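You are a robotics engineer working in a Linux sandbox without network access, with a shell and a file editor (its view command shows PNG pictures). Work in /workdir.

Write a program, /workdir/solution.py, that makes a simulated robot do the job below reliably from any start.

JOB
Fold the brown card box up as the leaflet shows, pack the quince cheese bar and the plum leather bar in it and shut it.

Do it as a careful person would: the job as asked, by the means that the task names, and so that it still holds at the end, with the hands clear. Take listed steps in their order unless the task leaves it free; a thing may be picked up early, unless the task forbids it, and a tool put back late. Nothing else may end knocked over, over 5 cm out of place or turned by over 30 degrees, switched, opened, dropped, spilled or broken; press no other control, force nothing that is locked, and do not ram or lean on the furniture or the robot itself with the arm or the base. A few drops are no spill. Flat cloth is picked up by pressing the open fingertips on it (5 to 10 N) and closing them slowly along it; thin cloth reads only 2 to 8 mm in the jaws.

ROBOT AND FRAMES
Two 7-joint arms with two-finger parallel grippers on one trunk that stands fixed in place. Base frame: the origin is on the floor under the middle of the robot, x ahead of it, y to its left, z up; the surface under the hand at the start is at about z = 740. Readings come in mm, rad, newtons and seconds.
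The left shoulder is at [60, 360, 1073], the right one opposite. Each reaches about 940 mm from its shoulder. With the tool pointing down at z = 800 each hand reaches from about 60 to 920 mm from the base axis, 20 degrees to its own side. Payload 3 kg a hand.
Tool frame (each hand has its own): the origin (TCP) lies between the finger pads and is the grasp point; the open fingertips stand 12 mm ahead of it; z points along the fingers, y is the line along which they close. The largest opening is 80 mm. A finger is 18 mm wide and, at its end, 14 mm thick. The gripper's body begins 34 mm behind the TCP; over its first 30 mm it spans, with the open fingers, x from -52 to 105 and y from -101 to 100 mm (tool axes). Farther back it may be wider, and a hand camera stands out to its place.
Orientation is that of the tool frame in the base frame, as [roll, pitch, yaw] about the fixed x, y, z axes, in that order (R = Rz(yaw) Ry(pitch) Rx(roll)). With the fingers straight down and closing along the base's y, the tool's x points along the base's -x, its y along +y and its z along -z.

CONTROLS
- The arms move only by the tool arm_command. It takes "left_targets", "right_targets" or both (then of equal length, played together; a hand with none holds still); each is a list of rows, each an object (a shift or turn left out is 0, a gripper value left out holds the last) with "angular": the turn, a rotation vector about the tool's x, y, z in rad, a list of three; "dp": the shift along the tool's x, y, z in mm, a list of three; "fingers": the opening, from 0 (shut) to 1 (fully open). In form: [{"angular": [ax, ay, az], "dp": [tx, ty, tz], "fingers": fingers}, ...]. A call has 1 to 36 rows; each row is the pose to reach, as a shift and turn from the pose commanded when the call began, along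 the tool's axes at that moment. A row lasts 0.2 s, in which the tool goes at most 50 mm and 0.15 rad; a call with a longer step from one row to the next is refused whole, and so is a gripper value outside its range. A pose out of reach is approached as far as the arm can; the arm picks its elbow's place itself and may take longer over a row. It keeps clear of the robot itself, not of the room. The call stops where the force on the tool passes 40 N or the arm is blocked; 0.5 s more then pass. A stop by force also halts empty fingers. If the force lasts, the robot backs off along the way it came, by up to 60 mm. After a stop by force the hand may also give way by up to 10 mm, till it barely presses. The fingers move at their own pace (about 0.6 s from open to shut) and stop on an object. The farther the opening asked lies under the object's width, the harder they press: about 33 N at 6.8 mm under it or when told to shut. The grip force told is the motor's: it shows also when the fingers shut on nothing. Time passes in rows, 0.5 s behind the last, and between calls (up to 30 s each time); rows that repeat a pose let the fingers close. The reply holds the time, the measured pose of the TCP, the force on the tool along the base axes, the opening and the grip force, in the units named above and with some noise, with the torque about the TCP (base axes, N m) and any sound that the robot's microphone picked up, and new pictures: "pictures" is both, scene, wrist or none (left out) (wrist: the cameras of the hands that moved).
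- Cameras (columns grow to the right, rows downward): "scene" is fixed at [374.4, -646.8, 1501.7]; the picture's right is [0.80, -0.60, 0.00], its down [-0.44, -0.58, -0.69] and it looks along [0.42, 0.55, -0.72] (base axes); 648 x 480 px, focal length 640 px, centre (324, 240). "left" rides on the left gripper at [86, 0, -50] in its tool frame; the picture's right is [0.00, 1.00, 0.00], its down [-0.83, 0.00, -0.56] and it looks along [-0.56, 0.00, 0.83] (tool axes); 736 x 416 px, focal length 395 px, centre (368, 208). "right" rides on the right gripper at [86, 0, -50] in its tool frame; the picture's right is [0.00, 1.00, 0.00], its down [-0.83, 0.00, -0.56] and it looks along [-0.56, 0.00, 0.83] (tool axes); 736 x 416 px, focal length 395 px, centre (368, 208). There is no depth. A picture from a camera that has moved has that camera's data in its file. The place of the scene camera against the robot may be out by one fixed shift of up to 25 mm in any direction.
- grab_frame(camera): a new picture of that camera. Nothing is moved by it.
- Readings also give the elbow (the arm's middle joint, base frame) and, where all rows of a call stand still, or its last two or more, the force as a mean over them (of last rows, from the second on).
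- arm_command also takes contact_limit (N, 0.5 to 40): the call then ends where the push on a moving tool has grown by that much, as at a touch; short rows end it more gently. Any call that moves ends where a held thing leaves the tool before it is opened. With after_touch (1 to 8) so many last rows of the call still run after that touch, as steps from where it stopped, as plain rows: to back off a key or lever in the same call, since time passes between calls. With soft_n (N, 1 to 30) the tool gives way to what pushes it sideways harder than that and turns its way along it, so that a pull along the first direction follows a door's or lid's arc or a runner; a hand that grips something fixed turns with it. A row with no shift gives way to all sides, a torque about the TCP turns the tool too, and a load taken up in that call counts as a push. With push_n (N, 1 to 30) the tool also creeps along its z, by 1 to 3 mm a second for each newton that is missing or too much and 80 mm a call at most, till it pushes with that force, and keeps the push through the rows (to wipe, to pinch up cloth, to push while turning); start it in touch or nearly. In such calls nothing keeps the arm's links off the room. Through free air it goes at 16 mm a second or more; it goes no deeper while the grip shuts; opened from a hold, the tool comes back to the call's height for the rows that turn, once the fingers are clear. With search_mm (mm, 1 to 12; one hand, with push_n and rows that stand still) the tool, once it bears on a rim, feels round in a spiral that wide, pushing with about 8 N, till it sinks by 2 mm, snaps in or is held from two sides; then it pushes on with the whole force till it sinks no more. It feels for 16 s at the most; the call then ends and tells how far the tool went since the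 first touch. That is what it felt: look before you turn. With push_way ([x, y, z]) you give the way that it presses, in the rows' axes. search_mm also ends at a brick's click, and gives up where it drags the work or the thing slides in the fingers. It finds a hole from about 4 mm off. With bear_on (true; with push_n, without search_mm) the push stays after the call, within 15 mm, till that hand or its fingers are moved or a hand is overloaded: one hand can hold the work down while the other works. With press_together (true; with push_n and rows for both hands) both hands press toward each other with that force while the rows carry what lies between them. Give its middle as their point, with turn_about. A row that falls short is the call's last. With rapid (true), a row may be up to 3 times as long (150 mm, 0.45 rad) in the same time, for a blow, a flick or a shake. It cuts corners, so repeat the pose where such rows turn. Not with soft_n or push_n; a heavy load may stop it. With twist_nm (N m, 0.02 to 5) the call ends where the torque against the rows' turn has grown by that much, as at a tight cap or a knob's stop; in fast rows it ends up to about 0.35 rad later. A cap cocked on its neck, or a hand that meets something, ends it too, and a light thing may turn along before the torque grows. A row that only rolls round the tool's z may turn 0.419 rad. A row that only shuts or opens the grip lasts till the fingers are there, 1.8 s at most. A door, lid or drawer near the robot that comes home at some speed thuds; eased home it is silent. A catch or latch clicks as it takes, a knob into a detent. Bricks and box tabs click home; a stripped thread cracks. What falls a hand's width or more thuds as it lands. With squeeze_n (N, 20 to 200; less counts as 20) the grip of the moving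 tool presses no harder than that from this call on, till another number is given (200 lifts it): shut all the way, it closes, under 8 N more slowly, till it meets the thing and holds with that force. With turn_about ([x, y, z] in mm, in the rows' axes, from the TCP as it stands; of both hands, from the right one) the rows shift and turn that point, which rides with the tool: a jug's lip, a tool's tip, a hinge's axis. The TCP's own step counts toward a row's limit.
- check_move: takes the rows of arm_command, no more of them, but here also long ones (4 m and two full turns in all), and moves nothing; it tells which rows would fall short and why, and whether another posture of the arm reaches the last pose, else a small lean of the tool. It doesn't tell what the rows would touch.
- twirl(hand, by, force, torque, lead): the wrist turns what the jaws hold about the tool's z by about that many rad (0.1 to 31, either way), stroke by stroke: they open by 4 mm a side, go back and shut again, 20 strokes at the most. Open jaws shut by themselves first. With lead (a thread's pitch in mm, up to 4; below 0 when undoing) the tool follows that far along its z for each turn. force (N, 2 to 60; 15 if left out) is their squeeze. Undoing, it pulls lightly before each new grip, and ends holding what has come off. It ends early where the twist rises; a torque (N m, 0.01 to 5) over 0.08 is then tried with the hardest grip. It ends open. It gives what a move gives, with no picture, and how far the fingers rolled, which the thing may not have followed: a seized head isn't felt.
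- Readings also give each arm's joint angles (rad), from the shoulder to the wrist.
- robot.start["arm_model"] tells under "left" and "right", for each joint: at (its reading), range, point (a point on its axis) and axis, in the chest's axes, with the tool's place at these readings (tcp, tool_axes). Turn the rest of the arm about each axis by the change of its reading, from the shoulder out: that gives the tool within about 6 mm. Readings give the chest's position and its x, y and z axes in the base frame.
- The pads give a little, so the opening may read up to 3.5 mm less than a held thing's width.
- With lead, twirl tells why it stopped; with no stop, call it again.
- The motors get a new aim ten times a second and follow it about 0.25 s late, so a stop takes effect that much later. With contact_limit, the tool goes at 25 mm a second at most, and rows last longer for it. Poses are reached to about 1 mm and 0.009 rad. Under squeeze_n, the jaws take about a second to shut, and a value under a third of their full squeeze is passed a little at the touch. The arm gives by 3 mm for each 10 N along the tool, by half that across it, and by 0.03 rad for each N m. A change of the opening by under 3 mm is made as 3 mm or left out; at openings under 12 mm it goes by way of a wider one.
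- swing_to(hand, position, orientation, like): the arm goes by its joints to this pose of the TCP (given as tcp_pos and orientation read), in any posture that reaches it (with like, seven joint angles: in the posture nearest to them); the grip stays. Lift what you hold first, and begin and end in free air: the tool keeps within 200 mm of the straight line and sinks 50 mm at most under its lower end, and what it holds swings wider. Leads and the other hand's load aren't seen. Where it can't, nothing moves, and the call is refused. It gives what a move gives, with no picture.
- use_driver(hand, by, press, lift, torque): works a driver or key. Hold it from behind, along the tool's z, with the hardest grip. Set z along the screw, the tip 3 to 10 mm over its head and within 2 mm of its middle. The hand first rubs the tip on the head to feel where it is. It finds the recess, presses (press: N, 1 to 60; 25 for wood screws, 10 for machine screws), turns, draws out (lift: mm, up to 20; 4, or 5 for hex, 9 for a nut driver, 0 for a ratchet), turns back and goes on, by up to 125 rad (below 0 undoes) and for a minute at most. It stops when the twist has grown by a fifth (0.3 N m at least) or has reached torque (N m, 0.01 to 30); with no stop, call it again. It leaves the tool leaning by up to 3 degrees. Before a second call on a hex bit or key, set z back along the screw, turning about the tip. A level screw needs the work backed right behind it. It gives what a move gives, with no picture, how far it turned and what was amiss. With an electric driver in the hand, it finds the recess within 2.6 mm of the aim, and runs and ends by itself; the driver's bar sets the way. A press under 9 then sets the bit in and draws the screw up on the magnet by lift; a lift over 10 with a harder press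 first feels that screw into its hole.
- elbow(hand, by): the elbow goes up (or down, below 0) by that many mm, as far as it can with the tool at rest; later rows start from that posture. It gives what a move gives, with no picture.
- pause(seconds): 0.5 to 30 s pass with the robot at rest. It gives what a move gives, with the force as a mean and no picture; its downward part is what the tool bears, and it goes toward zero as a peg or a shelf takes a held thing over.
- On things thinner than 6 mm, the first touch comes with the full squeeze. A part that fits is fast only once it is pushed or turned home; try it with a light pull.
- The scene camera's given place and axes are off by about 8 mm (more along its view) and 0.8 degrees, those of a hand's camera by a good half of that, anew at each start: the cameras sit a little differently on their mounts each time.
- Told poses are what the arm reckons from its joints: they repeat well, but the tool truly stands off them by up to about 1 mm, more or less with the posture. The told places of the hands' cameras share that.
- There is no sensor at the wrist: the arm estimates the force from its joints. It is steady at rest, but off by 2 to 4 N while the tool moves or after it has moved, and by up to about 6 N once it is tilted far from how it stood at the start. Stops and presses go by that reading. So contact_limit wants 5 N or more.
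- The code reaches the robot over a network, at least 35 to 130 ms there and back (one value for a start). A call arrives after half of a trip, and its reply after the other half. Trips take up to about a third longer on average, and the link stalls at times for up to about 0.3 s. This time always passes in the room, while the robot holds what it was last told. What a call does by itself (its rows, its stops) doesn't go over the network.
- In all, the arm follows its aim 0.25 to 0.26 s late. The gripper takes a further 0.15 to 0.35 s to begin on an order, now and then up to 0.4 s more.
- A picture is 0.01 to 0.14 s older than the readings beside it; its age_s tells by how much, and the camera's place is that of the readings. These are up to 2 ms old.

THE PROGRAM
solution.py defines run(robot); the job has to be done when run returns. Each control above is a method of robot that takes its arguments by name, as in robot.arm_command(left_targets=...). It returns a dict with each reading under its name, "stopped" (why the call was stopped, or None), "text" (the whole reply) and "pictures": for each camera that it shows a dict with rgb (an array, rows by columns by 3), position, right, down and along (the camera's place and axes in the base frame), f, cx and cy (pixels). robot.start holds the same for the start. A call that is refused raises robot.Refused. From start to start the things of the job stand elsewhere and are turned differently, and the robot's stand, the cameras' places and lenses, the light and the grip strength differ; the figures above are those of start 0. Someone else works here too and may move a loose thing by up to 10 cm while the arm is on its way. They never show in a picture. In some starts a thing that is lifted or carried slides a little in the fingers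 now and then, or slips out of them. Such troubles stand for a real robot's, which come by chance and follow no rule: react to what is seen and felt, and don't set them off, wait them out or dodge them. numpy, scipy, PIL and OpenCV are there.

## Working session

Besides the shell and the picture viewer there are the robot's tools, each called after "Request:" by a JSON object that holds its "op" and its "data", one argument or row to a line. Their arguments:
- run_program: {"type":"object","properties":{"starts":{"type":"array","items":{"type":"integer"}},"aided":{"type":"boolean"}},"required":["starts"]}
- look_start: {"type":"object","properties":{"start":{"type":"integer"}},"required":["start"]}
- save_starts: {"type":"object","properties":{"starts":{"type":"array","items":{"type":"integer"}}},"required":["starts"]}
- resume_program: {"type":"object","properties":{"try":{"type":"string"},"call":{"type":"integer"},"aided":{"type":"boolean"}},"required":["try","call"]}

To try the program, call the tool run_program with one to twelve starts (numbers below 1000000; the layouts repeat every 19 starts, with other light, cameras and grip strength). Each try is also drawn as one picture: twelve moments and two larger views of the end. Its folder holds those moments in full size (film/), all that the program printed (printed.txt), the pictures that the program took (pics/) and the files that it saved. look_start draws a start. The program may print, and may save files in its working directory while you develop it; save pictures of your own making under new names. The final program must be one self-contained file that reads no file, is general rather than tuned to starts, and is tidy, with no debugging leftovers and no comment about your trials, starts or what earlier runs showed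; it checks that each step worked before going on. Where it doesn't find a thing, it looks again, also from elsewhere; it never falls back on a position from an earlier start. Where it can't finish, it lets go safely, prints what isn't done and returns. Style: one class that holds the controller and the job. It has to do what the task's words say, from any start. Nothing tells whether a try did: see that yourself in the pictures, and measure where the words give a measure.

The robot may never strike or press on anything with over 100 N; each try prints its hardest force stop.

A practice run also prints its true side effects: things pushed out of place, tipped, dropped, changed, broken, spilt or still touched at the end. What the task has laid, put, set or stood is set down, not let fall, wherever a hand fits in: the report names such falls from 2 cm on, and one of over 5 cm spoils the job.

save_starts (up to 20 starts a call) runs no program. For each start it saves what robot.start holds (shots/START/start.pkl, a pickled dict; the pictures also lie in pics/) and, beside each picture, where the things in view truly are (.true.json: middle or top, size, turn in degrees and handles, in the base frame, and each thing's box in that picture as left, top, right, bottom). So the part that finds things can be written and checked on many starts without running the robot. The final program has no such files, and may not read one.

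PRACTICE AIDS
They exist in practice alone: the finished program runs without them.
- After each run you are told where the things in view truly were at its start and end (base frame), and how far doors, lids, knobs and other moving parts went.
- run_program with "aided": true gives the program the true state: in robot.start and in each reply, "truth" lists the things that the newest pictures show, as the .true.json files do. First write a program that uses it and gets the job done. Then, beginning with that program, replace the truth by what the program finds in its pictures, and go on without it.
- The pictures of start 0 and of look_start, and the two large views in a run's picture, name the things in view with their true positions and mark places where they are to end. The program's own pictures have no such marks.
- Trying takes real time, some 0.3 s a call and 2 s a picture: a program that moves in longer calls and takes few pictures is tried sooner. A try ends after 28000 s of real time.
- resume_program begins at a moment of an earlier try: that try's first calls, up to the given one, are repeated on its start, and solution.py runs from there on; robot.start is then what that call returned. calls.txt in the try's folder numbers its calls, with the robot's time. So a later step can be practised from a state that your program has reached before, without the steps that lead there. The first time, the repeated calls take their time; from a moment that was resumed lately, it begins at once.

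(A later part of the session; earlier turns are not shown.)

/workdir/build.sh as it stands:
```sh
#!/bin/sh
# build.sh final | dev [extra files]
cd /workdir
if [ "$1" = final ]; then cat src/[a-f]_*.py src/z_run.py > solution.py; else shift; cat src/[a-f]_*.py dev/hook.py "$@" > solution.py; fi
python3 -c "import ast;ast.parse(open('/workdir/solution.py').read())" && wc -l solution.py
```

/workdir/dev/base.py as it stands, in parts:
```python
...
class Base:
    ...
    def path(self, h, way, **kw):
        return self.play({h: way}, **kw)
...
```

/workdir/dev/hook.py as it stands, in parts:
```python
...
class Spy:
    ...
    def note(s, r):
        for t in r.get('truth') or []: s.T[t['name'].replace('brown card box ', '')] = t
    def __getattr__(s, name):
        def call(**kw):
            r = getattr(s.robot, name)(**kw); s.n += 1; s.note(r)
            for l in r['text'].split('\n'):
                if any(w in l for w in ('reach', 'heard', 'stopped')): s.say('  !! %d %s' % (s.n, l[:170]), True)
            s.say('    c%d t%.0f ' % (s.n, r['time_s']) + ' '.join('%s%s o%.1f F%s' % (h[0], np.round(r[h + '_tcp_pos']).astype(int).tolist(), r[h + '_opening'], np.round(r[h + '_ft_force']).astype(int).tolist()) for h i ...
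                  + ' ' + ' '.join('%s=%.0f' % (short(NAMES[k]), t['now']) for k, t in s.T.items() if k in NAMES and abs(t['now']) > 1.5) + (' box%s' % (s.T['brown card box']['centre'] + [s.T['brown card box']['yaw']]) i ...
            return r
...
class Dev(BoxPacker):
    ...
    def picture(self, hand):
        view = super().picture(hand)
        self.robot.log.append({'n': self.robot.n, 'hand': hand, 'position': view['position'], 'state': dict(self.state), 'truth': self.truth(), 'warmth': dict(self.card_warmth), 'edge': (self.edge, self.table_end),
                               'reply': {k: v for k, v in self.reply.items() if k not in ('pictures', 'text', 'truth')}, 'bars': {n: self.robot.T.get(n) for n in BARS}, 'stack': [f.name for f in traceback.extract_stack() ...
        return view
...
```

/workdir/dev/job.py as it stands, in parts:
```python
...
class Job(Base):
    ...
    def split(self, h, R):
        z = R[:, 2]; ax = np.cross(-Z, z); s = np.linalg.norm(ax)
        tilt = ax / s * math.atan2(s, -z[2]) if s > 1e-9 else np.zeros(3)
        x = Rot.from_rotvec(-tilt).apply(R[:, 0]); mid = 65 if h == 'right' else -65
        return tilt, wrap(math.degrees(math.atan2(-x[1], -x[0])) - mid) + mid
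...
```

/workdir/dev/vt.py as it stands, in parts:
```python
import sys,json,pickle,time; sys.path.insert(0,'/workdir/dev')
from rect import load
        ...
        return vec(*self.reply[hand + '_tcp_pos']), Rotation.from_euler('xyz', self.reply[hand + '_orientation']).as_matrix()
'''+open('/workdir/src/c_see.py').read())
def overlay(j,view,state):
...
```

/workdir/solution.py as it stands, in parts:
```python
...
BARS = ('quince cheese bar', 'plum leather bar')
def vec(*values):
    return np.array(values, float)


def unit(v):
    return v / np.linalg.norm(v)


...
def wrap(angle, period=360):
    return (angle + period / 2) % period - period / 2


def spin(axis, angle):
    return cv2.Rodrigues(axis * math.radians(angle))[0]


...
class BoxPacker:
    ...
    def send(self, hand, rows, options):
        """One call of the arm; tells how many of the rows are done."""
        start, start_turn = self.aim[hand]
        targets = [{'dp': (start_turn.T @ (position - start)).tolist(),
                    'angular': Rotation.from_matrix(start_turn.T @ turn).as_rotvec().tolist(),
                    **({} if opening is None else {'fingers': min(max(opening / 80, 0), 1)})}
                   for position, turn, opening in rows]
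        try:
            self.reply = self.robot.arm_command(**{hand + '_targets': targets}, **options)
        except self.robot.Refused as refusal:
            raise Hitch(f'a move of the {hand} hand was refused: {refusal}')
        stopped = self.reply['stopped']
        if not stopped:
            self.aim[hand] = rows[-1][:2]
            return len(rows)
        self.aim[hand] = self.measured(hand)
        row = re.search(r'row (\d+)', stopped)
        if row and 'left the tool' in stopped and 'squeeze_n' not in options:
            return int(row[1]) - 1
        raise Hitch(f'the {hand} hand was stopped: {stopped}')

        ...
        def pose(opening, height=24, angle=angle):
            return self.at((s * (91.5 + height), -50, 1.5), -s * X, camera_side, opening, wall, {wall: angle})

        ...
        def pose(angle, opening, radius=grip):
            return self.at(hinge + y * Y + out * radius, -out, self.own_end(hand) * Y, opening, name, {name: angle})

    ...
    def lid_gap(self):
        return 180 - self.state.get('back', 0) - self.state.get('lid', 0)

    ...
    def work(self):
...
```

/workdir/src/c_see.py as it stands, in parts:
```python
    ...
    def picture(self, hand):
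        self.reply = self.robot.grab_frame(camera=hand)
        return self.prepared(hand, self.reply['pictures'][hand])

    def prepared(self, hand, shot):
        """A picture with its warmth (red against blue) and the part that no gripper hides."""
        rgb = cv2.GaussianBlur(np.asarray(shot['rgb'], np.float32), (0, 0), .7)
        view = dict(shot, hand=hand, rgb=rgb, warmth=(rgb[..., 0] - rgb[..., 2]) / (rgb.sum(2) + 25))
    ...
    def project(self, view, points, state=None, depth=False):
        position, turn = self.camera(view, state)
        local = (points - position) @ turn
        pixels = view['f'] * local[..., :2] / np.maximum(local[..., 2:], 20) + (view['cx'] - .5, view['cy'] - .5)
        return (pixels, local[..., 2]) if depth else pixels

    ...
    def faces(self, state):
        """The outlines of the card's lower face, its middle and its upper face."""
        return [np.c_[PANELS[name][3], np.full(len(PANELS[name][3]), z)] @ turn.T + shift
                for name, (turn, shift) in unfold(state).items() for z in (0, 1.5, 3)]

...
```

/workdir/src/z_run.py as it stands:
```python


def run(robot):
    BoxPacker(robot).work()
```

```bash
cd /workdir; python3 - <<'E'
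import re
p='src/c_see.py'; s=open(p).read()
s=s.replace("""        self.reply = self.robot.grab_frame(camera=hand)
        return self.prepared(hand, self.reply['pictures'][hand])

    def prepared(self, hand, shot):
        \"\"\"A picture with its warmth (red against blue) and the part that no gripper hides.\"\"\"
""","""        return self.prepared(hand, self.robot.grab_frame(camera=hand)['pictures'][hand])

    def prepared(self, hand, shot):
        \"\"\"A picture with its warmth (red against blue) and the part that no gripper hides.\"\"\"
""")
open(p,'w').write(s)
p='dev/hook.py'; s=open(p).read()
s=s.replace("""            for l in r['text'].split('\\n'):""","""            if name == 'grab_frame': return r
            for l in r['text'].split('\\n'):""")
open(p,'w').write(s)
E
cat > dev/dry.py <<'E'
"""dry run: kinematic fake + synthetic pictures drawn from the controller's own belief"""
import sys, os, json, numpy as np, cv2, time
sys.path.insert(0,'/workdir/dev'); import kin
os.makedirs('/tmp/dry',exist_ok=True); os.chdir('/tmp/dry')
G={}; exec(compile(open('/workdir/solution.py').read(),'solution.py','exec'),G); globals().update({k:v for k,v in G.items() if not k.startswith('__')})
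start=int(sys.argv[1]); E=float(sys.argv[2]); END=430
class F(kin.Fake):
    def reply(s,text=''):
        r=super().reply(text); r.pop('truth',None)
        for h in kin.ARM:
            if s.o[h]<1: r[h+'_opening']=47.8 if s.sq==20 else 2.6
        return r
    sq=200
    def arm_command(s,**kw):
        s.sq=kw.get('squeeze_n',s.sq)
        for h in kin.ARM:
            last=np.zeros(3); lr=kin.Rot.identity()
            for w in kw.get(h+'_targets',[]):
                d=np.array(w['dp']); r=kin.Rot.from_rotvec(w['angular'])
                assert np.linalg.norm(d-last)<=50 and (lr.inv()*r).magnitude()<=.15,(w,last)
                last,lr=d,r
        import io,contextlib,traceback
        b=io.StringIO()
        with contextlib.redirect_stdout(b): r=super().arm_command(**kw)
        if b.getvalue(): print(b.getvalue().rstrip(),'<',' '.join(f.name for f in traceback.extract_stack()[-8:-4]))
        return r
    def grab_frame(s,camera):
        p,R=s.pose[camera]; j=s.job
        shot=dict(position=p+R@vec(86,0,-50),right=R@Y,down=R@vec(-.8275,0,-.5615),along=R@vec(-.5615,0,.8275),f=395.,cx=368.,cy=208.,hand=camera)
        img=np.zeros((416,736,3),np.uint8); img[:]=(120,120,120)
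        def poly(P,c):
            px,d=j.project(shot,np.array(P,float),{'n':0},depth=True)
            if d.min()>25: cv2.fillPoly(img,[np.round(px*16).astype(np.int32)],c,cv2.LINE_AA,shift=4)
        for x in np.arange(E,E+600,50):
            for y in np.arange(END,-800,-50): poly([(x,y,740),(x+51,y,740),(x+51,y-51,740),(x,y-51,740)],(90,120,150))
        st=j.state if j.edge else s.box
        fs=j.faces(st); fs.sort(key=lambda f:-np.linalg.norm(f.mean(0)-shot['position']))
        for f in fs:
            n=unit(np.cross(f[1]-f[0],f[-1]-f[0])); k=.75+.25*abs(n@unit(vec(.3,.4,.8)))
            poly(f,tuple(int(k*v) for v in (175,150,120)))
        for name,c in zip(BARS,((230,170,40),(120,50,130))):
            b=s.bars[name]=dict(j.bars.get(name,s.bars[name])) if getattr(j,'touched',0) else s.bars[name]
            P=vec(*[(x,y,z) for x in (-54.5,54.5) for y in (-23.5,23.5) for z in (1,20)])@spin(Z,b['yaw']).T+vec(b['x'],b['y'],740)
            px,d=j.project(shot,P,{'n':0},depth=True)
            if d.min()>25 and j.lid_gap()>20: cv2.fillConvexPoly(img,cv2.convexHull(np.round(px*16).astype(np.int32)),c,cv2.LINE_AA,shift=4)
        s.n+=1; cv2.imwrite('%03d.png'%s.n,img[...,::-1])
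        del shot['hand']; return {'pictures':{camera:dict(shot,rgb=img)}}
f=F(start); T={t['name']:t for t in f.truth}; f.start.pop('truth')
b=T['brown card box']; f.box={'x':b['centre'][0],'y':b['centre'][1],'yaw':wrap(b['yaw']-180)}
f.bars={n:{'x':T[n]['centre'][0],'y':T[n]['centre'][1],'yaw':T[n]['yaw']} for n in BARS}
class D(Dev):
    def carry_bar(self,name,*a): super().carry_bar(name,*a); f.bars[name]=dict(self.bars[name])
    def rake(self,bar):
        super().rake(bar)
        for n in BARS:
            if self.bars.get(n) is bar: f.bars[n]=dict(bar)
    def ear_angle(self,view,ear): super().ear_angle(view,ear); return self.state.get(ear,0)
f.job=D(Spy(f)); t=time.process_time(); f.job.work(); print('robot s',f.t,'calls',f.n,'cpu',time.process_time()-t)
E
./build.sh dev; time python3 dev/dry.py 14 560 2>&1 | tail -70
```

```text
1068 solution.py
survey t26 edge 559 end 431 err 0.0 0.0 0.0
   [fake call 52]  right SHORT 70 0.45 < step step <lambda> bend_up
   [fake call 53]  right SHORT 54 0.35 < step step <lambda> bend_up
ok c55 t102 a side bent | s-=52
ok c62 t119 a side stand | s-=81
   [fake call 71]  right SHORT 40 0.24 right LIMIT j6 [1.77, 1.25, -0.82, 2.55, 0.59, -0.51, -0.54] < step step <lambda> bend_up
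   [fake call 72]  right SHORT 39 0.27 right LIMIT j6 [1.77, 1.25, -0.82, 2.55, 0.59, -0.51, -0.54] < step <lambda> bend_up pinch
   [fake call 73]  right SHORT 33 0.19 < step step <lambda> bend_up
ok c77 t150 a side bent | s+=52
ok c84 t167 a side stand | s+=81
ok c112 t219 ears are not folded in | e++=83 e-+=83
ok c134 t266 ears are not folded in | e+-=83 e--=83
   [fake call 132]  right SHORT 155 0.87 < step step <lambda> lift
   [fake call 133]  right SHORT 150 0.87 < step <lambda> lift pinch
   [fake call 134]  right SHORT 148 0.86 < step step <lambda> lift
   [fake call 135]  right SHORT 109 0.68 < step step <lambda> lift
   [fake call 136]  right SHORT 117 0.72 < step step <lambda> lift
ok c145 t288 front wall raised | front=30
   [fake call 150]  GAP 33 cam-hand row 5 < fold_tray step step roll_front
ok c166 t321 front wall locked | s-=90 s+=90 e++=90 e-+=90 front=91 top=85 inner=95
   [fake call 168]  left SHORT 170 0.96 < step step crease_back lift
   [fake call 169]  left SHORT 170 0.96 < step crease_back lift pinch
   [fake call 170]  GAP 22 hand-fore2 row 11 left SHORT 160 0.92 < step step crease_back lift
   [fake call 171]  GAP 26 hand-fore2 row 0 left SHORT 173 0.90 left LIMIT j6 [-0.62, 0.3, 0.92, 2.81, -0.21, -0.52, -2.19] < step step crease_back lift
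   [fake call 172]  left SHORT 186 0.90 < step step crease_back lift
ok c184 t354 back wall creased | 
   [fake call 179]  left SHORT 97 0.58 left LIMIT j5 [-0.93, 0.98, 1.09, 2.6, -2.83, 1.29, 0.47] < step step <lambda> lift
   [fake call 180]  left SHORT 90 0.57 left LIMIT j5 [-0.93, 0.98, 1.09, 2.6, -2.83, 1.29, 0.47] < step <lambda> lift pinch
   [fake call 181]  left SHORT 81 0.51 < step step <lambda> lift
   [fake call 182]  left LIMIT j5 [1.06, 0.79, -0.56, 2.59, -2.77, 1.35, 1.14] < step step <lambda> lift
   [fake call 183]  left SHORT 50 0.27 left LIMIT j6 [0.85, 0.48, -0.84, 2.24, -2.28, -0.5, 0.67] < step step <lambda> lift
   [fake call 184]  left SHORT 69 0.39 left LIMIT j6 [0.77, 0.42, -0.83, 2.1, -2.28, -0.5, 0.86] < step step look hover
ok c194 t373 flap bent | flap=50
   [fake call 186]  left SHORT 69 0.39 left LIMIT j6 [0.89, 0.39, -0.95, 2.18, -2.28, -0.5, 0.86] < step step look hover
   [fake call 188]  left SHORT 69 0.38 left LIMIT j6 [1.09, 0.84, -0.66, 2.0, -1.69, -0.5, 0.86] < step step bring carry
   [fake call 189]  left SHORT 50 0.31 left LIMIT j6 [1.09, 0.84, -0.66, 2.0, -1.69, -0.5, 0.86] < step bring carry pinch
   [fake call 190]  left SHORT 58 0.36 left LIMIT j6 [1.03, 0.89, -0.63, 1.88, -1.69, -0.5, 0.86] < step step bring carry
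   [fake call 191]  left SHORT 58 0.36 left LIMIT j6 [1.03, 0.89, -0.63, 1.88, -1.69, -0.5, 0.86] < step step bring carry
   [fake call 192]  left SHORT 63 0.39 left LIMIT j6 [1.09, 0.8, -0.7, 1.95, -1.69, -0.5, 0.86] < step step bring carry
   [fake call 193]  left SHORT 92 0.59 left LIMIT j6 [1.24, 0.73, -1.23, 2.18, -1.69, -0.5, 0.86] < step step look hover
   [fake call 195]  left SHORT 92 0.59 < step step <lambda> bend_up
   [fake call 197]  left SHORT 54 0.33 left LIMIT j6 [0.54, 0.82, -0.25, 1.78, -2.67, -0.5, 1.62] < step step <lambda> bend_up
   [fake call 198]  left SHORT 37 0.23 left LIMIT j5 [0.9, 0.61, -0.54, 1.96, -2.71, -0.35, 1.67] < step step <lambda> bend_up
   [fake call 199]  left SHORT 69 0.41 left LIMIT j5 [0.74, 0.46, -0.59, 1.89, -2.81, -0.52, 1.75] < step step look hover
ok c209 t397 a wing bent | w+=51
   [fake call 202]  left SHORT 69 0.41 left LIMIT j5 [0.44, 0.82, -0.14, 1.74, -2.81, -0.52, 1.64] < step step <lambda> press_over
   [fake call 203]  left SHORT 86 0.51 left LOW -0 cam left LIMIT j5 [0.3, 0.89, -0.03, 1.7, -2.81, -0.52, 1.6] < step step <lambda> press_over
   [fake call 204]  left SHORT 85 0.50 left LOW 2 cam left LIMIT j5 [0.45, 0.69, -0.16, 1.82, -2.81, -0.52, 1.64] < step step <lambda> press_over
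   [fake call 205]  left SHORT 68 0.39 left LIMIT j5 [0.47, 0.41, -0.38, 1.91, -2.81, -0.52, 1.44] < step step look hover
ok c216 t414 a wing stand | w+=93
   [fake call 207]  left SHORT 61 0.35 left LIMIT j5 [0.49, 0.23, -0.71, 2.15, -2.81, -0.52, 1.13] < step step rest hover
   [fake call 217]  right SHORT 31 0.23 right LIMIT j6 [1.78, 1.34, -0.76, 2.39, 0.92, -0.47, -0.78] < step step <lambda> bend_up
   [fake call 218]  right SHORT 31 0.23 right LIMIT j6 [1.78, 1.34, -0.76, 2.39, 0.92, -0.47, -0.78] < step <lambda> bend_up pinch
   [fake call 219]  right SHORT 25 0.15 < step step <lambda> bend_up
ok c232 t448 a wing bent | w-=52
   [fake call 225]  right LOW 7 hand < step step <lambda> press_over
ok c239 t464 a wing stand | w-=93
ok c241 t466 box ready for packing | 
   [fake call 232]  left SHORT 154 0.91 < put_bar find_bar find_bar hover
   [fake call 234]  left SHORT 241 1.44 < pack put_bar carry_bar carry_bar
   [fake call 235]  left SHORT 241 1.44 < pack put_bar carry_bar carry_bar
   [fake call 237]  left SHORT 227 1.43 < pack put_bar carry_bar carry_bar
ok c257 t485 box ready for packing | 
   [fake call 273]  left LIMIT j2 [-1.35, 1.71, 1.35, 2.11, -0.24, 0.78, -0.07] < step step <lambda> shut
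  look 286 r t529 sh0.63 (89 190 0.1) 
  look 288 r t530 sh0.75 (89 189 -0.0) 
   [fake call 279]  left LIMIT j2 [-1.44, 1.69, 1.37, 2.07, -0.22, 0.91, -0.08] < step step <lambda> shut
ok c304 t563 box shut | s-=84 front=92 back=86 flap=87 lid=93
The box is folded, packed and shut.
robot s 564.8000000000004 calls 294 cpu 12.696814927
real	0m13.100s
user	0m12.885s
sys	0m0.407s
```

Request:
{"op": "run_program", "data": {
  "starts": [14,9,2],
  "aided": true
}}

```text
start 14: the program ran to its end; ended at 390 s after 175 calls; force stops 0; side effects: pressed on the robot itself with the arm or base; picture: runs/038_start14/film.png
truly, at the start (base frame, mm): brown card box middle [729.0, -227.0, 741.0], turned -179.0 degrees; quince cheese bar middle [818.0, 205.0, 750.0], turned -9.0 degrees; brown card box inside top [729.0, -229.0, 743.0], turned -179.0 degrees; plum leather bar middle [890.0, 91.0, 750.0], turned -19.0 degrees; brown card box right side middle [613.0, -229.0, 741.0], turned to 0.0 degrees (shut 90.0, open 0.0); brown card box right back ear middle [615.0, -339.0, 741.0], turned to 0.0 degrees (shut 90.0, open 0.0); brown card box right front ear middle [612.0, -116.0, 741.0], turned to -0.0 degrees (shut 90.0, open 0.0); brown card box back wall middle [730.0, -338.0, 741.0], turned to -0.0 degrees (shut 90.0, open 0.0); brown card box right lid wing middle [626.0, -448.0, 741.0], turned to 0.0 degrees (shut 90.0, open 0.0); brown card box front wall middle [727.0, -116.0, 741.0], turned to -0.0 degrees (shut 90.0, open 0.0); brown card box wall top middle [727.0, -89.0, 741.0], turned to -0.0 degrees (shut 90.0, open 0.0); brown card box inner wall middle [726.0, -62.0, 741.0], turned to 0.0 degrees (shut 90.0, open 0.0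); brown card box lid middle [732.0, -443.0, 741.0], turned to 0.0 degrees (shut 90.0, open 0.0); brown card box left side middle [844.0, -225.0, 741.0], turned to 0.0 degrees (shut 90.0, open 0.0); brown card box left back ear middle [846.0, -336.0, 741.0], turned to 0.0 degrees (shut 90.0, open 0.0); brown card box left front ear middle [843.0, -113.0, 741.0], turned to -0.0 degrees (shut 90.0, open 0.0)
truly, at the end (base frame, mm): brown card box middle [574.0, -59.0, 742.0], turned -1.0 degrees; brown card box inside top [574.0, -57.0, 743.0], turned -1.0 degrees; brown card box inner wall middle [572.0, -224.0, 742.0], turned to 0.1 degrees (shut 90.0, open 0.0); brown card box wall top middle [572.0, -197.0, 742.0], turned to -0.1 degrees (shut 90.0, open 0.0); brown card box left front ear middle [506.0, -145.0, 770.0], turned to 83.6 degrees (shut 90.0, open 0.0); brown card box front wall middle [573.0, -170.0, 742.0], turned to 0.0 degrees (shut 90.0, open 0.0); brown card box lid middle [575.0, 157.0, 741.0], turned to 0.1 degrees (shut 90.0, open 0.0); brown card box right front ear middle [640.0, -146.0, 770.0], turned to 83.6 degrees (shut 90.0, open 0.0); brown card box left lid wing middle [470.0, 162.0, 742.0], turned to 0.1 degrees (shut 90.0, open 0.0); brown card box right lid wing middle [681.0, 160.0, 742.0], turned to 0.5 degrees (shut 90.0, open 0.0); brown card box left side middle [478.0, -58.0, 765.0], turned to 81.2 degrees (shut 90.0, open 0.0); brown card box right side middle [669.0, -60.0, 765.0], turned to 80.5 degrees (shut 90.0, open 0.0)
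truly, parts that move: brown card box right side turns from 90 (shut) to 0 (open) degrees: 0 at the start, 0 to 136.9 on the way, 80.5 at the end; brown card box right back ear turns from 90 (shut) to 0 (open) degrees: 0 at the start, -4.9 to 146.7 on the way, 83.5 at the end; brown card box right front ear turns from 90 (shut) to 0 (open) degrees: -0 at the start, -4.9 to 146.8 on the way, 83.6 at the end; brown card box back wall turns from 90 (shut) to 0 (open) degrees: -0 at the start, -1.5 to 0.4 on the way, -0.1 at the end; brown card box right lid wing turns from 90 (shut) to 0 (open) degrees: 0 at the start, 0 to 0.5 on the way, 0.5 at the end; brown card box front wall turns from 90 (shut) to 0 (open) degrees: -0 at the start, -1.8 to 0.4 on the way, 0 at the end; brown card box wall top turns from 90 (shut) to 0 (open) degrees: -0 at the start, -0.1 to 0.4 on the way, -0.1 at the end; brown card box inner wall turns from 90 (shut) to 0 (open) degrees: 0 at the start, 0 to 0.9 on the way, 0.1 at the end
red one
  !! 163 right hand out of reach, approached as far as the arm can: row 5 (row 5: the arm would meet the robot's body; short by 15.0 mm and 0.0 rad)
  !! 163 stopped in row 5 (right hand): the arm was blocked (forearm on the robot's body); the commanded pose is now the measured one
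While letting go, the right hand was stopped: stopped in row 5 (right hand): the arm was blocked (forearm on the robot's body); the commanded pose is now the measured one
  !! 164 stopped in row 2 (right hand): the arm was blocked (forearm on the robot's body); the commanded pose is now the measured one
While the front wall is not raised: the right hand was stopped: stopped in row 2 (right hand): the arm was blocked (forearm on the robot's body); the commanded pose is now the measured one
  !! 165 right hand out of reach, approached as far as the arm can: row 5 (row 5: the arm would meet the robot's body; short by 15.0 mm and 0.0 rad)
  !! 165 stopped in row 5 (right hand): the arm was blocked (forearm on the robot's body); the commanded pose is now the measured one
While letting go, the right hand was stopped: stopped in row 5 (right hand): the arm was blocked (forearm on the robot's body); the commanded pose is now the measured one
  !! 168 right hand out of reach, approached as far as the arm can: row 14 (row 14: joint 2, 5 at its end (1 is at the shoulder); short by 7.0 mm and 0.07 rad)
  !! 168 stopped in row 14 (right hand): the arm was blocked (arm near the robot's body); the commanded pose is now the measured one
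While the front wall is not raised: the right hand was stopped: stopped in row 14 (right hand): the arm was blocked (arm near the robot's body); the commanded pose is now the measured one
  !! 172 right hand out of reach, approached as far as the arm can: row 14 (row 14: joint 2, 5 at its end (1 is at the shoulder); short by 8.0 mm and 0.07 rad)
  !! 172 stopped in row 14 (right hand): the arm was blocked (arm near the robot's body); the commanded pose is now the measured one
While the front wall is not raised: the right hand was stopped: stopped in row 14 (right hand): the arm was blocked (arm near the robot's body); the commanded pose is now the measured one
Given up: the front wall is not raised. Not done: folding the tray, folding the lid, packing and shutting
  !! 174 right hand out of reach, approached as far as the arm can: row 4 (row 4: the arm would meet the robot's body; short by 30.0 mm and 0.0 rad)
While letting go, the right hand fell short

start 9: the program ran to its end; ended at 195 s after 125 calls; force stops 5, the hardest at 40 N; side effects: none; picture: runs/038_start9/film.png
truly, at the start (base frame, mm): brown card box middle [701.0, -274.0, 741.0], turned 148.0 degrees; quince cheese bar middle [710.0, -15.0, 750.0], turned -58.0 degrees; brown card box inside top [700.0, -275.0, 743.0], turned 148.0 degrees; plum leather bar middle [911.0, -126.0, 750.0], turned -66.0 degrees; brown card box right back ear middle [545.0, -307.0, 741.0], turned to 0.0 degrees (shut 90.0, open 0.0); brown card box right lid wing middle [496.0, -405.0, 741.0], turned to 0.0 degrees (shut 90.0, open 0.0); brown card box right side middle [603.0, -213.0, 741.0], turned to 0.0 degrees (shut 90.0, open 0.0); brown card box right front ear middle [662.0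, -118.0, 741.0], turned to -0.0 degrees (shut 90.0, open 0.0); brown card box back wall middle [643.0, -368.0, 741.0], turned to -0.0 degrees (shut 90.0, open 0.0); brown card box lid middle [587.0, -458.0, 741.0], turned to 0.0 degrees (shut 90.0, open 0.0); brown card box lid flap middle [534.0, -544.0, 741.0], turned to 0.0 degrees (shut 90.0, open 0.0)
truly, at the end (base frame, mm): brown card box middle [617.0, -164.0, 742.0], turned 174.0 degrees; quince cheese bar middle [701.0, 282.0, 750.0], turned -90.0 degrees; brown card box inside top [617.0, -165.0, 743.0], turned 174.0 degrees; plum leather bar middle [786.0, 282.0, 750.0], turned -90.0 degrees; brown card box lid middle [595.0, -379.0, 741.0], turned to 0.0 degrees (shut 90.0, open 0.0); brown card box right lid wing middle [490.0, -372.0, 741.0], turned to -0.0 degrees (shut 90.0, open 0.0); brown card box lid flap middle [585.0, -479.0, 741.0], turned to 0.0 degrees (shut 90.0, open 0.0); brown card box back wall middle [606.0, -274.0, 741.0], turned to -0.0 degrees (shut 90.0, open 0.0); brown card box left lid wing middle [700.0, -393.0, 742.0], turned to 0.0 degrees (shut 90.0, open 0.0); brown card box right back ear middle [491.0, -262.0, 742.0], turned to 0.1 degrees (shut 90.0, open 0.0); brown card box left back ear middle [721.0, -285.0, 742.0], turned to 0.1 degrees (shut 90.0, open 0.0); brown card box right side middle [502.0, -152.0, 742.0], turned to 0.4 degrees (shut 90.0, open 0.0); brown card box left side middle [732.0, -175.0, 742.0], turned to 0.0 degrees (shut 90.0, open 0.0)
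truly, parts that move: brown card box right back ear turns from 90 (shut) to 0 (open) degrees: 0 at the start, 0 to 0.1 on the way, 0.1 at the end; brown card box right lid wing turns from 90 (shut) to 0 (open) degrees: 0 at the start, 0 to 0 on the way, -0 at the end; brown card box right side turns from 90 (shut) to 0 (open) degrees: 0 at the start, 0 to 0.4 on the way, 0.4 at the end; brown card box right front ear turns from 90 (shut) to 0 (open) degrees: -0 at the start, -0 to -0 on the way, 0 at the end; brown card box back wall turns from 90 (shut) to 0 (open) degrees: -0 at the start, -0 to -0 on the way, -0 at the end; brown card box lid turns from 90 (shut) to 0 (open) degrees: 0 at the start, 0 to 0 on the way, 0 at the end; brown card box lid flap turns from 90 (shut) to 0 (open) degrees: 0 at the start, 0 to 0 on the way, 0 at the end; brown card box front wall turns from 90 (shut) to 0 (open) degrees: -0 at the start, -0 to -0 on the way, 0 at the end
survey t28 edge 522 end 351 err -0.0 1.3 -0.4
  !! 57 stopped in row 3 (right hand): the force on the tool passed its limit at 40 N (the readings are from after the stop); the commanded pose is now the measured one
While a side is not bent: the right hand was stopped: stopped in row 3 (right hand): the force on the tool passed its limit at 40 N (the readings are from after the stop); the commanded pose is now the measured one
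  !! 62 stopped in row 3 (right hand): the force on the tool passed its limit at 40 N (the readings are from after the stop); the commanded pose is now the measured one
While a side is not bent: the right hand was stopped: stopped in row 3 (right hand): the force on the tool passed its limit at 40 N (the readings are from after the stop); the commanded pose is now the measured one
  !! 106 stopped in row 2 (right hand): the force on the tool passed its limit at 40 N (the readings are from after the stop); the commanded pose is now the measured one
While a side is not bent: the right hand was stopped: stopped in row 2 (right hand): the force on the tool passed its limit at 40 N (the readings are from after the stop); the commanded pose is now the measured one
  !! 111 stopped in row 3 (right hand): the force on the tool passed its limit at 40 N (the readings are from after the stop); the commanded pose is now the measured one
While a side is not bent: the right hand was stopped: stopped in row 3 (right hand): the force on the tool passed its limit at 40 N (the readings are from after the stop); the commanded pose is now the measured one
  !! 122 stopped in row 3 (right hand): the force on the tool passed its limit at 40 N (the readings are from after the stop); the commanded pose is now the measured one
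While a side is not bent: the right hand was stopped: stopped in row 3 (right hand): the force on the tool passed its limit at 40 N (the readings are from after the stop); the commanded pose is now the measured one
Given up: a side is not bent. Not done: folding the tray, folding the lid, packing and shutting

start 2: the program ran to its end; ended at 452 s after 196 calls; force stops 0; side effects: none; picture: runs/038_start2/film.png
truly, at the start (base frame, mm): brown card box middle [647.0, -337.0, 741.0], turned 177.0 degrees; quince cheese bar middle [622.0, -62.0, 750.0], turned 83.0 degrees; brown card box inside top [647.0, -339.0, 743.0], turned 177.0 degrees; plum leather bar middle [744.0, -57.0, 750.0], turned 173.0 degrees; brown card box right side middle [532.0, -331.0, 741.0], turned to -0.0 degrees (shut 90.0, open 0.0); brown card box right back ear middle [526.0, -441.0, 741.0], turned to 0.0 degrees (shut 90.0, open 0.0); brown card box right front ear middle [538.0, -219.0, 741.0], turned to -0.0 degrees (shut 90.0, open 0.0); brown card box right lid wing middle [530.0, -551.0, 741.0], turned to 0.0 degrees (shut 90.0, open 0.0); brown card box back wall middle [641.0, -448.0, 741.0], turned to -0.0 degrees (shut 90.0, open 0.0); brown card box front wall middle [653.0, -227.0, 741.0], turned to -0.0 degrees (shut 90.0, open 0.0); brown card box wall top middle [655.0, -199.0, 741.0], turned to -0.0 degrees (shut 90.0, open 0.0)
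truly, at the end (base frame, mm): brown card box middle [576.0, -60.0, 742.0], turned 0.0 degrees; quince cheese bar middle [699.0, 326.0, 750.0], turned 90.0 degrees; brown card box inside top [576.0, -58.0, 743.0], turned 0.0 degrees; plum leather bar middle [785.0, 323.0, 750.0], turned 90.0 degrees; brown card box left front ear middle [508.0, -146.0, 770.0], turned to 84.2 degrees (shut 90.0, open 0.0); brown card box left side middle [480.0, -60.0, 765.0], turned to 79.5 degrees (shut 90.0, open 0.0); brown card box inner wall middle [576.0, -225.0, 742.0], turned to 0.1 degrees (shut 90.0, open 0.0); brown card box wall top middle [576.0, -198.0, 742.0], turned to -0.1 degrees (shut 90.0, open 0.0); brown card box front wall middle [576.0, -170.0, 742.0], turned to 0.1 degrees (shut 90.0, open 0.0); brown card box lid flap middle [576.0, 258.0, 742.0], turned to 0.0 degrees (shut 90.0, open 0.0); brown card box left back ear middle [506.0, 26.0, 770.0], turned to 84.4 degrees (shut 90.0, open 0.0); brown card box right front ear middle [643.0, -146.0, 770.0], turned to 83.9 degrees (shut 90.0, open 0.0); brown card box lid middle [576.0, 157.0, 741.0], turned to 0.0 degrees (shut 90.0, open 0.0); brown card box left lid wing middle [470.0, 160.0, 742.0], turned to 0.1 degrees (shut 90.0, open 0.0); brown card box right side middle [672.0, -60.0, 765.0], turned to 79.7 degrees (shut 90.0, open 0.0); brown card box back wall middle [576.0, 51.0, 742.0], turned to -0.0 degrees (shut 90.0, open 0.0)
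truly, parts that move: brown card box right side turns from 90 (shut) to 0 (open) degrees: -0 at the start, -0 to 135.7 on the way, 79.7 at the end; brown card box right back ear turns from 90 (shut) to 0 (open) degrees: 0 at the start, -2.5 to 146.6 on the way, 83.6 at the end; brown card box right front ear turns from 90 (shut) to 0 (open) degrees: -0 at the start, -2.5 to 147.2 on the way, 83.9 at the end; brown card box right lid wing turns from 90 (shut) to 0 (open) degrees: 0 at the start, 0 to 0.1 on the way, 0.1 at the end; brown card box back wall turns from 90 (shut) to 0 (open) degrees: -0 at the start, -0.4 to 0.6 on the way, -0 at the end; brown card box front wall turns from 90 (shut) to 0 (open) degrees: -0 at the start, -2.6 to 0.3 on the way, 0.1 at the end; brown card box wall top turns from 90 (shut) to 0 (open) degrees: -0 at the start, -0.1 to 0.7 on the way, -0.1 at the end; brown card box inner wall turns from 90 (shut) to 0 (open) degrees: 0 at the start, 0 to 1.3 on the way, 0.1 at the end
07 rad)
While the front wall is not raised: the right hand fell short
  !! 161 right hand out of reach, approached as far as the arm can: row 14 (row 14: joint 5 at its end (1 is at the shoulder); short by 6.0 mm and 0.07 rad)
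While the front wall is not raised: the right hand fell short
  !! 165 right hand out of reach, approached as far as the arm can: row 14 (row 14: joint 5 at its end (1 is at the shoulder); short by 5.0 mm and 0.052 rad)
While the front wall is not raised: the right hand fell short
  !! 169 right hand out of reach, approached as far as the arm can: row 14 (row 14: joint 5 at its end (1 is at the shoulder); short by 6.0 mm and 0.07 rad)
While the front wall is not raised: the right hand fell short
  !! 173 right hand out of reach, approached as far as the arm can: row 14 (row 14: joint 5 at its end (1 is at the shoulder); short by 5.0 mm and 0.052 rad)
While the front wall is not raised: the right hand fell short
  !! 177 right hand out of reach, approached as far as the arm can: row 14 (row 14: joint 5 at its end (1 is at the shoulder); short by 6.0 mm and 0.07 rad)
While the front wall is not raised: the right hand fell short
  !! 181 right hand out of reach, approached as far as the arm can: row 14 (row 14: joint 5 at its end (1 is at the shoulder); short by 6.0 mm and 0.07 rad)
While the front wall is not raised: the right hand fell short
  !! 185 right hand out of reach, approached as far as the arm can: row 14 (row 14: joint 5 at its end (1 is at the shoulder); short by 7.0 mm and 0.07 rad)
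While the front wall is not raised: the right hand fell short
  !! 189 right hand out of reach, approached as far as the arm can: row 14 (row 14: joint 5 at its end (1 is at the shoulder); short by 6.0 mm and 0.052 rad)
While the front wall is not raised: the right hand fell short
  !! 193 right hand out of reach, approached as far as the arm can: row 14 (row 14: joint 5 at its end (1 is at the shoulder); short by 4.0 mm and 0.035 rad)
While the front wall is not raised: the right hand fell short
Given up: the front wall is not raised. Not done: folding the tray, folding the lid, packing and shutting
  !! 195 right hand out of reach, approached as far as the arm can: row 5 (row 5: the arm would meet the robot's body; short by 8.0 mm and 0.0 rad)
  !! 196 right hand out of reach, approached as far as the arm can: row 1 (row 1: the arm would meet the robot's body; short by 17.0 mm and 0.0 rad)
While clearing the hands, the right hand fell short
```

```bash
cd /workdir; for s in 14 9 2; do echo == $s; grep -v "^    c" runs/038_start$s/trace.txt | cut -c1-200 | awk '!seen[substr($0,10,60)]++' | head -60; done
```

```text
== 14
survey t27 edge 521 end 450 err -0.1 -0.8 -0.2
  bar 16 q (818 206 171) misfit 0.8 err 0.2 1.2 0.3
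  bar 24 q (698 327 90) misfit 0.6 err 0.0 0.9 -0.0
  bar 26 p (890 91 160) misfit 0.7 err -0.4 0.5 -0.6
  bar 32 p (751 136 161) misfit 0.8 err 0.5 1.0 -0.5
  bar 40 p (785 327 90) misfit 0.7 err -0.4 0.7 -0.3
  look 43 r t86 sh0.98 (208 -229 0.8) s-=0 err x-0.5 y-1.5 yaw-0.2 s-0.1
  look 49 r t96 sh0.96 (101 -157 2.0) s-=1 err x-0.5 y-2.3 yaw0.0 s-1.4
  look 55 r t103 sh0.89 (89 -158 1.4) s-=2 err x-0.6 y-1.7 yaw-0.6 s-1.6
  look 61 r t118 sh0.87 (91 -159 1.3) s-=49 err x0.1 y-1.8 yaw0.3 s--0.7
ok c61 t118 a side bent | s-=50
  look 62 r t118 sh0.88 (91 -159 1.3) s-=49 err x0.1 y-1.9 yaw0.3 s--0.4
  look 68 r t135 sh0.92 (97 -158 1.3) s-=80 err x0.4 y-2.0 yaw0.3 s-0.3
ok c68 t135 a side stand | s-=80
  look 70 r t137 sh0.90 (98 -158 1.3) s+=1 err x0.5 y-1.6 yaw0.3 s+0.1
  look 77 r t155 sh0.88 (86 -183 180.0) s+=2 err x-1.0 y-3.0 yaw-0.0 s+1.0
  look 83 r t171 sh0.94 (83 -184 179.6) s+=51 err x-0.8 y-2.9 yaw-0.4 s+0.9
ok c83 t171 a side bent | s+=50
  look 84 r t171 sh0.94 (83 -184 179.6) s+=51 err x-0.7 y-2.9 yaw-0.4 s+0.9
  look 90 r t189 sh0.93 (89 -184 179.8) s+=81 err x-0.6 y-2.5 yaw-0.2 s+0.6
ok c90 t189 a side stand | s+=81
  look 92 r t190 sh0.94 (90 -184 179.8)  err x-0.4 y-2.7 yaw-0.2
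  ear e++ 0 true -0.2
  ear e-+ 0 true -0.7
  look 99 r t200 sh0.92 (51 -61 179.7)  err x-0.7 y-2.8 yaw-0.3
  look 101 l t204 sh0.90 (52 -57 179.7)  err x0.3 y0.7 yaw-0.3
  look 104 r t207 sh0.98 (52 -61 179.6)  err x-1.2 y-3.0 yaw-0.4
  look 118 r t245 sh0.88 (52 -60 179.5)  err x0.1 y-0.8 yaw-0.5
  ear e++ 84 true 83.7
  ear e-+ 83 true 83.6
ok c118 t245 ears are not folded in | e-+=84 e++=84
  look 121 l t251 sh0.89 (52 -59 179.6)  err x-0.1 y-0.4 yaw-0.4
  look 123 r t253 sh0.89 (52 -60 179.6)  err x0.0 y-1.0 yaw-0.4
  look 126 l t256 sh0.94 (52 -59 179.5)  err x-0.1 y0.0 yaw-0.5
  look 140 l t295 sh0.94 (52 -59 179.5)  err x-0.5 y-0.4 yaw0.5
  ear e+- 85 true 83.7
  ear e-- 83 true 83.5
ok c140 t295 ears are not folded in | e--=84 e+-=84
  look 143 r t300 sh0.93 (52 -60 179.5) front=0 err x-0.7 y-1.4 yaw0.5 front0.4
  !! 144 right hand out of reach, approached as far as the arm can: row 14 (row 14: joint 2, 5 at its end (1 is at the shoulder); short by 8.0 mm and 0.07 rad)
  !! 144 stopped in row 15 (right hand): the arm was blocked (forearm on the robot's body); the commanded pose is now the measured one
  !! 145 stopped in row 5 (right hand): the arm was blocked (forearm on the robot's body); the commanded pose is now the measured one
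  !! 146 stopped in row 2 (right hand): the arm was blocked (forearm on the robot's body); the commanded pose is now the measured one
  !! 149 stopped in row 5 (right hand): the arm was blocked; the commanded pose is now the measured one
  look 151 r t331 sh0.93 (53 -60 179.5) front=1 err x-0.5 y-1.3 yaw0.5 front0.5
  !! 157 stopped in row 1 (right hand): the arm was blocked (forearm on the robot's body); the commanded pose is now the measured one
  look 167 r t369 sh0.95 (52 -60 179.5) front=1 err x-0.7 y-1.2 yaw0.5 front0.5
  !! 168 stopped in row 14 (right hand): the arm was blocked (arm near the robot's body); the commanded pose is now the measured one
  look 171 r t379 sh0.95 (52 -60 179.5) front=0 err x-0.7 y-1.3 yaw0.5 front0.5
== 9
survey t28 edge 522 end 351 err -0.0 1.3 -0.4
  bar 16 q (709 -14 121) misfit 0.7 err -0.6 1.1 -0.8
  bar 24 q (701 284 90) misfit 0.7 err -0.3 1.7 -0.4
  bar 26 p (910 -124 113) misfit 0.5 err -0.5 1.9 -0.6
  bar 34 p (692 -0 114) misfit 0.6 err -0.4 0.9 -0.3
  bar 42 p (786 283 89) misfit 0.6 err -0.1 1.4 -0.5
  look 45 r t92 sh0.94 (153 -272 -26.6) s-=1 err x-0.4 y3.0 yaw-0.6 s-0.7
  look 47 r t94 sh0.95 (152 -273 -26.7) s-=1 err x-1.0 y1.8 yaw-0.7 s-0.9
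  look 53 r t103 sh0.88 (109 -162 -11.8) s-=3 err x-0.9 y1.9 yaw-0.8 s-2.7
  look 55 r t105 sh0.88 (109 -163 -11.9) s-=3 err x-1.1 y1.5 yaw-0.9 s-2.6
  !! 57 stopped in row 3 (right hand): the force on the tool passed its limit at 40 N (the readings are from after the stop); the commanded pose is now the measured one
  look 60 r t112 sh0.88 (109 -163 -11.9) s-=2 err x-1.3 y1.4 yaw-0.9 s-2.0
  look 65 r t119 sh0.88 (109 -163 -11.9) s-=2 err x-1.4 y1.3 yaw-0.9 s-2.1
  look 71 r t126 sh0.87 (97 -165 -9.7) s-=3 err x-0.8 y2.2 yaw-0.7 s-2.5
  look 73 r t128 sh0.89 (97 -165 -9.8) s-=3 err x-1.3 y1.7 yaw-0.8 s-2.8
  look 79 r t136 sh0.87 (96 -163 -9.1) s-=3 err x-1.0 y1.8 yaw-0.1 s-2.8
  look 81 r t138 sh0.91 (96 -164 -9.2) s-=3 err x-1.4 y1.0 yaw-0.2 s-3.0
  look 87 r t145 sh0.91 (95 -164 -8.5) s-=3 err x-1.4 y1.2 yaw-0.5 s-2.2
  look 89 r t147 sh0.87 (94 -164 -8.5) s-=3 err x-1.6 y1.0 yaw-0.5 s-2.7
  look 95 r t154 sh0.92 (94 -164 -8.0) s-=2 err x-1.1 y1.4 yaw-1.0 s-1.7
  look 97 r t156 sh0.86 (94 -163 -8.0) s-=3 err x-1.3 y1.5 yaw-1.0 s-2.5
  look 103 r t163 sh0.93 (93 -163 -7.4) s-=2 err x-1.6 y1.0 yaw-0.4 s-1.6
  !! 106 stopped in row 2 (right hand): the force on the tool passed its limit at 40 N (the readings are from after the stop); the commanded pose is now the measured one
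  look 109 r t172 sh0.85 (95 -162 -7.0) s-=3 err x-1.4 y0.9 yaw-1.0 s-2.3
  !! 111 stopped in row 3 (right hand): the force on the tool passed its limit at 40 N (the readings are from after the stop); the commanded pose is now the measured one
  look 114 r t179 sh0.86 (94 -162 -7.0) s-=3 err x-1.8 y1.1 yaw-1.0 s-2.9
  look 120 r t186 sh0.92 (93 -163 -6.3) s-=3 err x-1.7 y1.4 yaw-0.3 s-2.8
== 2
survey t30 edge 522 end 398 err -1.5 -1.2 -0.7
  bar 16 q (622 -63 83) misfit 0.7 err -0.2 -0.8 -0.5
  bar 24 q (700 325 90) misfit 0.6 err 0.9 -1.0 -0.3
  bar 26 p (744 -58 173) misfit 0.7 err -0.2 -0.8 -0.3
  bar 34 p (679 -19 173) misfit 0.6 err -0.1 -0.7 -0.3
  bar 42 p (785 323 89) misfit 0.6 err 0.2 -0.4 -1.1
  look 45 r t91 sh0.94 (122 -339 -3.7) s-=0 err x-2.6 y-1.6 yaw-0.7 s-0.5
  look 51 r t102 sh0.94 (98 -158 -2.2) s-=0 err x-3.0 y-1.2 yaw-0.2 s-0.4
  look 57 r t110 sh0.97 (91 -160 -1.5) s-=0 err x-2.4 y-0.9 yaw-0.5 s-0.3
  look 63 r t125 sh0.93 (92 -163 -2.5) s-=50 err x-2.1 y-1.6 yaw-0.5 s-0.1
ok c63 t125 a side bent | s-=50
  look 70 r t143 sh0.86 (98 -162 -2.4) s-=80 err x-2.4 y-2.0 yaw-0.4 s-0.6
ok c70 t143 a side stand | s-=79
  look 72 r t144 sh0.89 (97 -162 -2.4) s+=1 err x-2.9 y-1.7 yaw-0.4 s+0.2
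  look 79 r t163 sh0.88 (82 -181 179.6) s+=2 err x-2.6 y-2.2 yaw-0.4 s+0.9
  look 85 r t179 sh0.91 (84 -182 178.5) s+=51 err x-2.4 y-2.3 yaw-0.5 s+1.1
ok c85 t179 a side bent | s+=50
  look 86 r t179 sh0.91 (84 -182 178.5) s+=51 err x-2.4 y-2.2 yaw-0.5 s+1.0
  look 92 r t197 sh0.88 (88 -182 178.5) s+=80 err x-2.5 y-2.0 yaw-0.5 s+0.8
ok c92 t197 a side stand | s+=79
  look 94 r t199 sh0.85 (88 -182 178.6)  err x-2.6 y-2.2 yaw-0.4
  ear e++ 0 true -1.3
  ear e-+ 0 true -1.1
  look 101 r t209 sh0.90 (50 -60 179.8)  err x-2.3 y-1.9 yaw-0.2
  look 103 l t213 sh0.87 (51 -58 179.9)  err x-1.3 y0.3 yaw-0.1
  look 106 r t216 sh0.93 (50 -60 179.8)  err x-2.3 y-2.1 yaw-0.2
  look 120 r t258 sh0.88 (47 -59 178.8)  err x-2.4 y-0.9 yaw-0.2
  ear e++ 85 true 84.3
  ear e-+ 84 true 84.0
ok c120 t258 ears are not folded in | e-+=84 e++=84
  look 123 l t263 sh0.85 (48 -58 178.9)  err x-1.3 y-0.3 yaw-0.1
  look 125 r t266 sh0.92 (47 -59 178.9)  err x-2.5 y-0.7 yaw-0.1
  look 128 l t269 sh0.93 (47 -58 178.9)  err x-1.6 y-0.1 yaw-0.1
  look 142 l t309 sh0.93 (45 -59 179.7)  err x-1.7 y-1.2 yaw-0.3
  ear e+- 85 true 84.4
  ear e-- 85 true 83.6
ok c142 t309 ears are not folded in | e--=84 e+-=84
  look 145 r t314 sh0.93 (45 -60 179.7) front=0 err x-2.2 y-1.6 yaw-0.3 front0.4
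  look 152 r t325 sh0.96 (52 -61 179.5) front=0 err x-2.4 y-0.7 yaw-0.5 front0.3
  !! 153 right hand out of reach, approached as far as the arm can: row 14 (row 14: joint 5 at its end (1 is at the shoulder); short by 6.0 mm and 0.07 rad)
  look 156 r t338 sh0.92 (52 -60 179.5) front=1 err x-2.4 y-0.1 yaw-0.5 front0.4
  look 160 r t348 sh0.94 (51 -60 179.5) front=1 err x-2.5 y0.0 yaw-0.5 front0.5
  look 164 r t358 sh0.93 (51 -60 179.5) front=0 err x-2.5 y-0.3 yaw-0.5 front0.4
  look 168 r t370 sh0.95 (52 -61 179.5) front=1 err x-2.1 y-0.9 yaw-0.5 front0.7
  look 172 r t384 sh0.94 (52 -60 179.4) front=1 err x-2.3 y-0.1 yaw-0.6 front0.5
  look 176 r t396 sh0.92 (52 -60 179.5) front=1 err x-2.3 y-0.4 yaw-0.5 front0.5
  look 180 r t409 sh0.92 (52 -60 179.5) front=0 err x-2.5 y-0.3 yaw-0.5 front0.3
  look 184 r t420 sh0.95 (52 -60 179.5) front=0 err x-2.4 y0.1 yaw-0.5 front0.3
  look 188 r t430 sh0.94 (52 -60 179.4) front=1 err x-2.4 y0.1 yaw-0.6 front0.5
  look 192 r t440 sh0.94 (52 -60 179.5) front=1 err x-2.3 y0.1 yaw-0.5 front0.4
```

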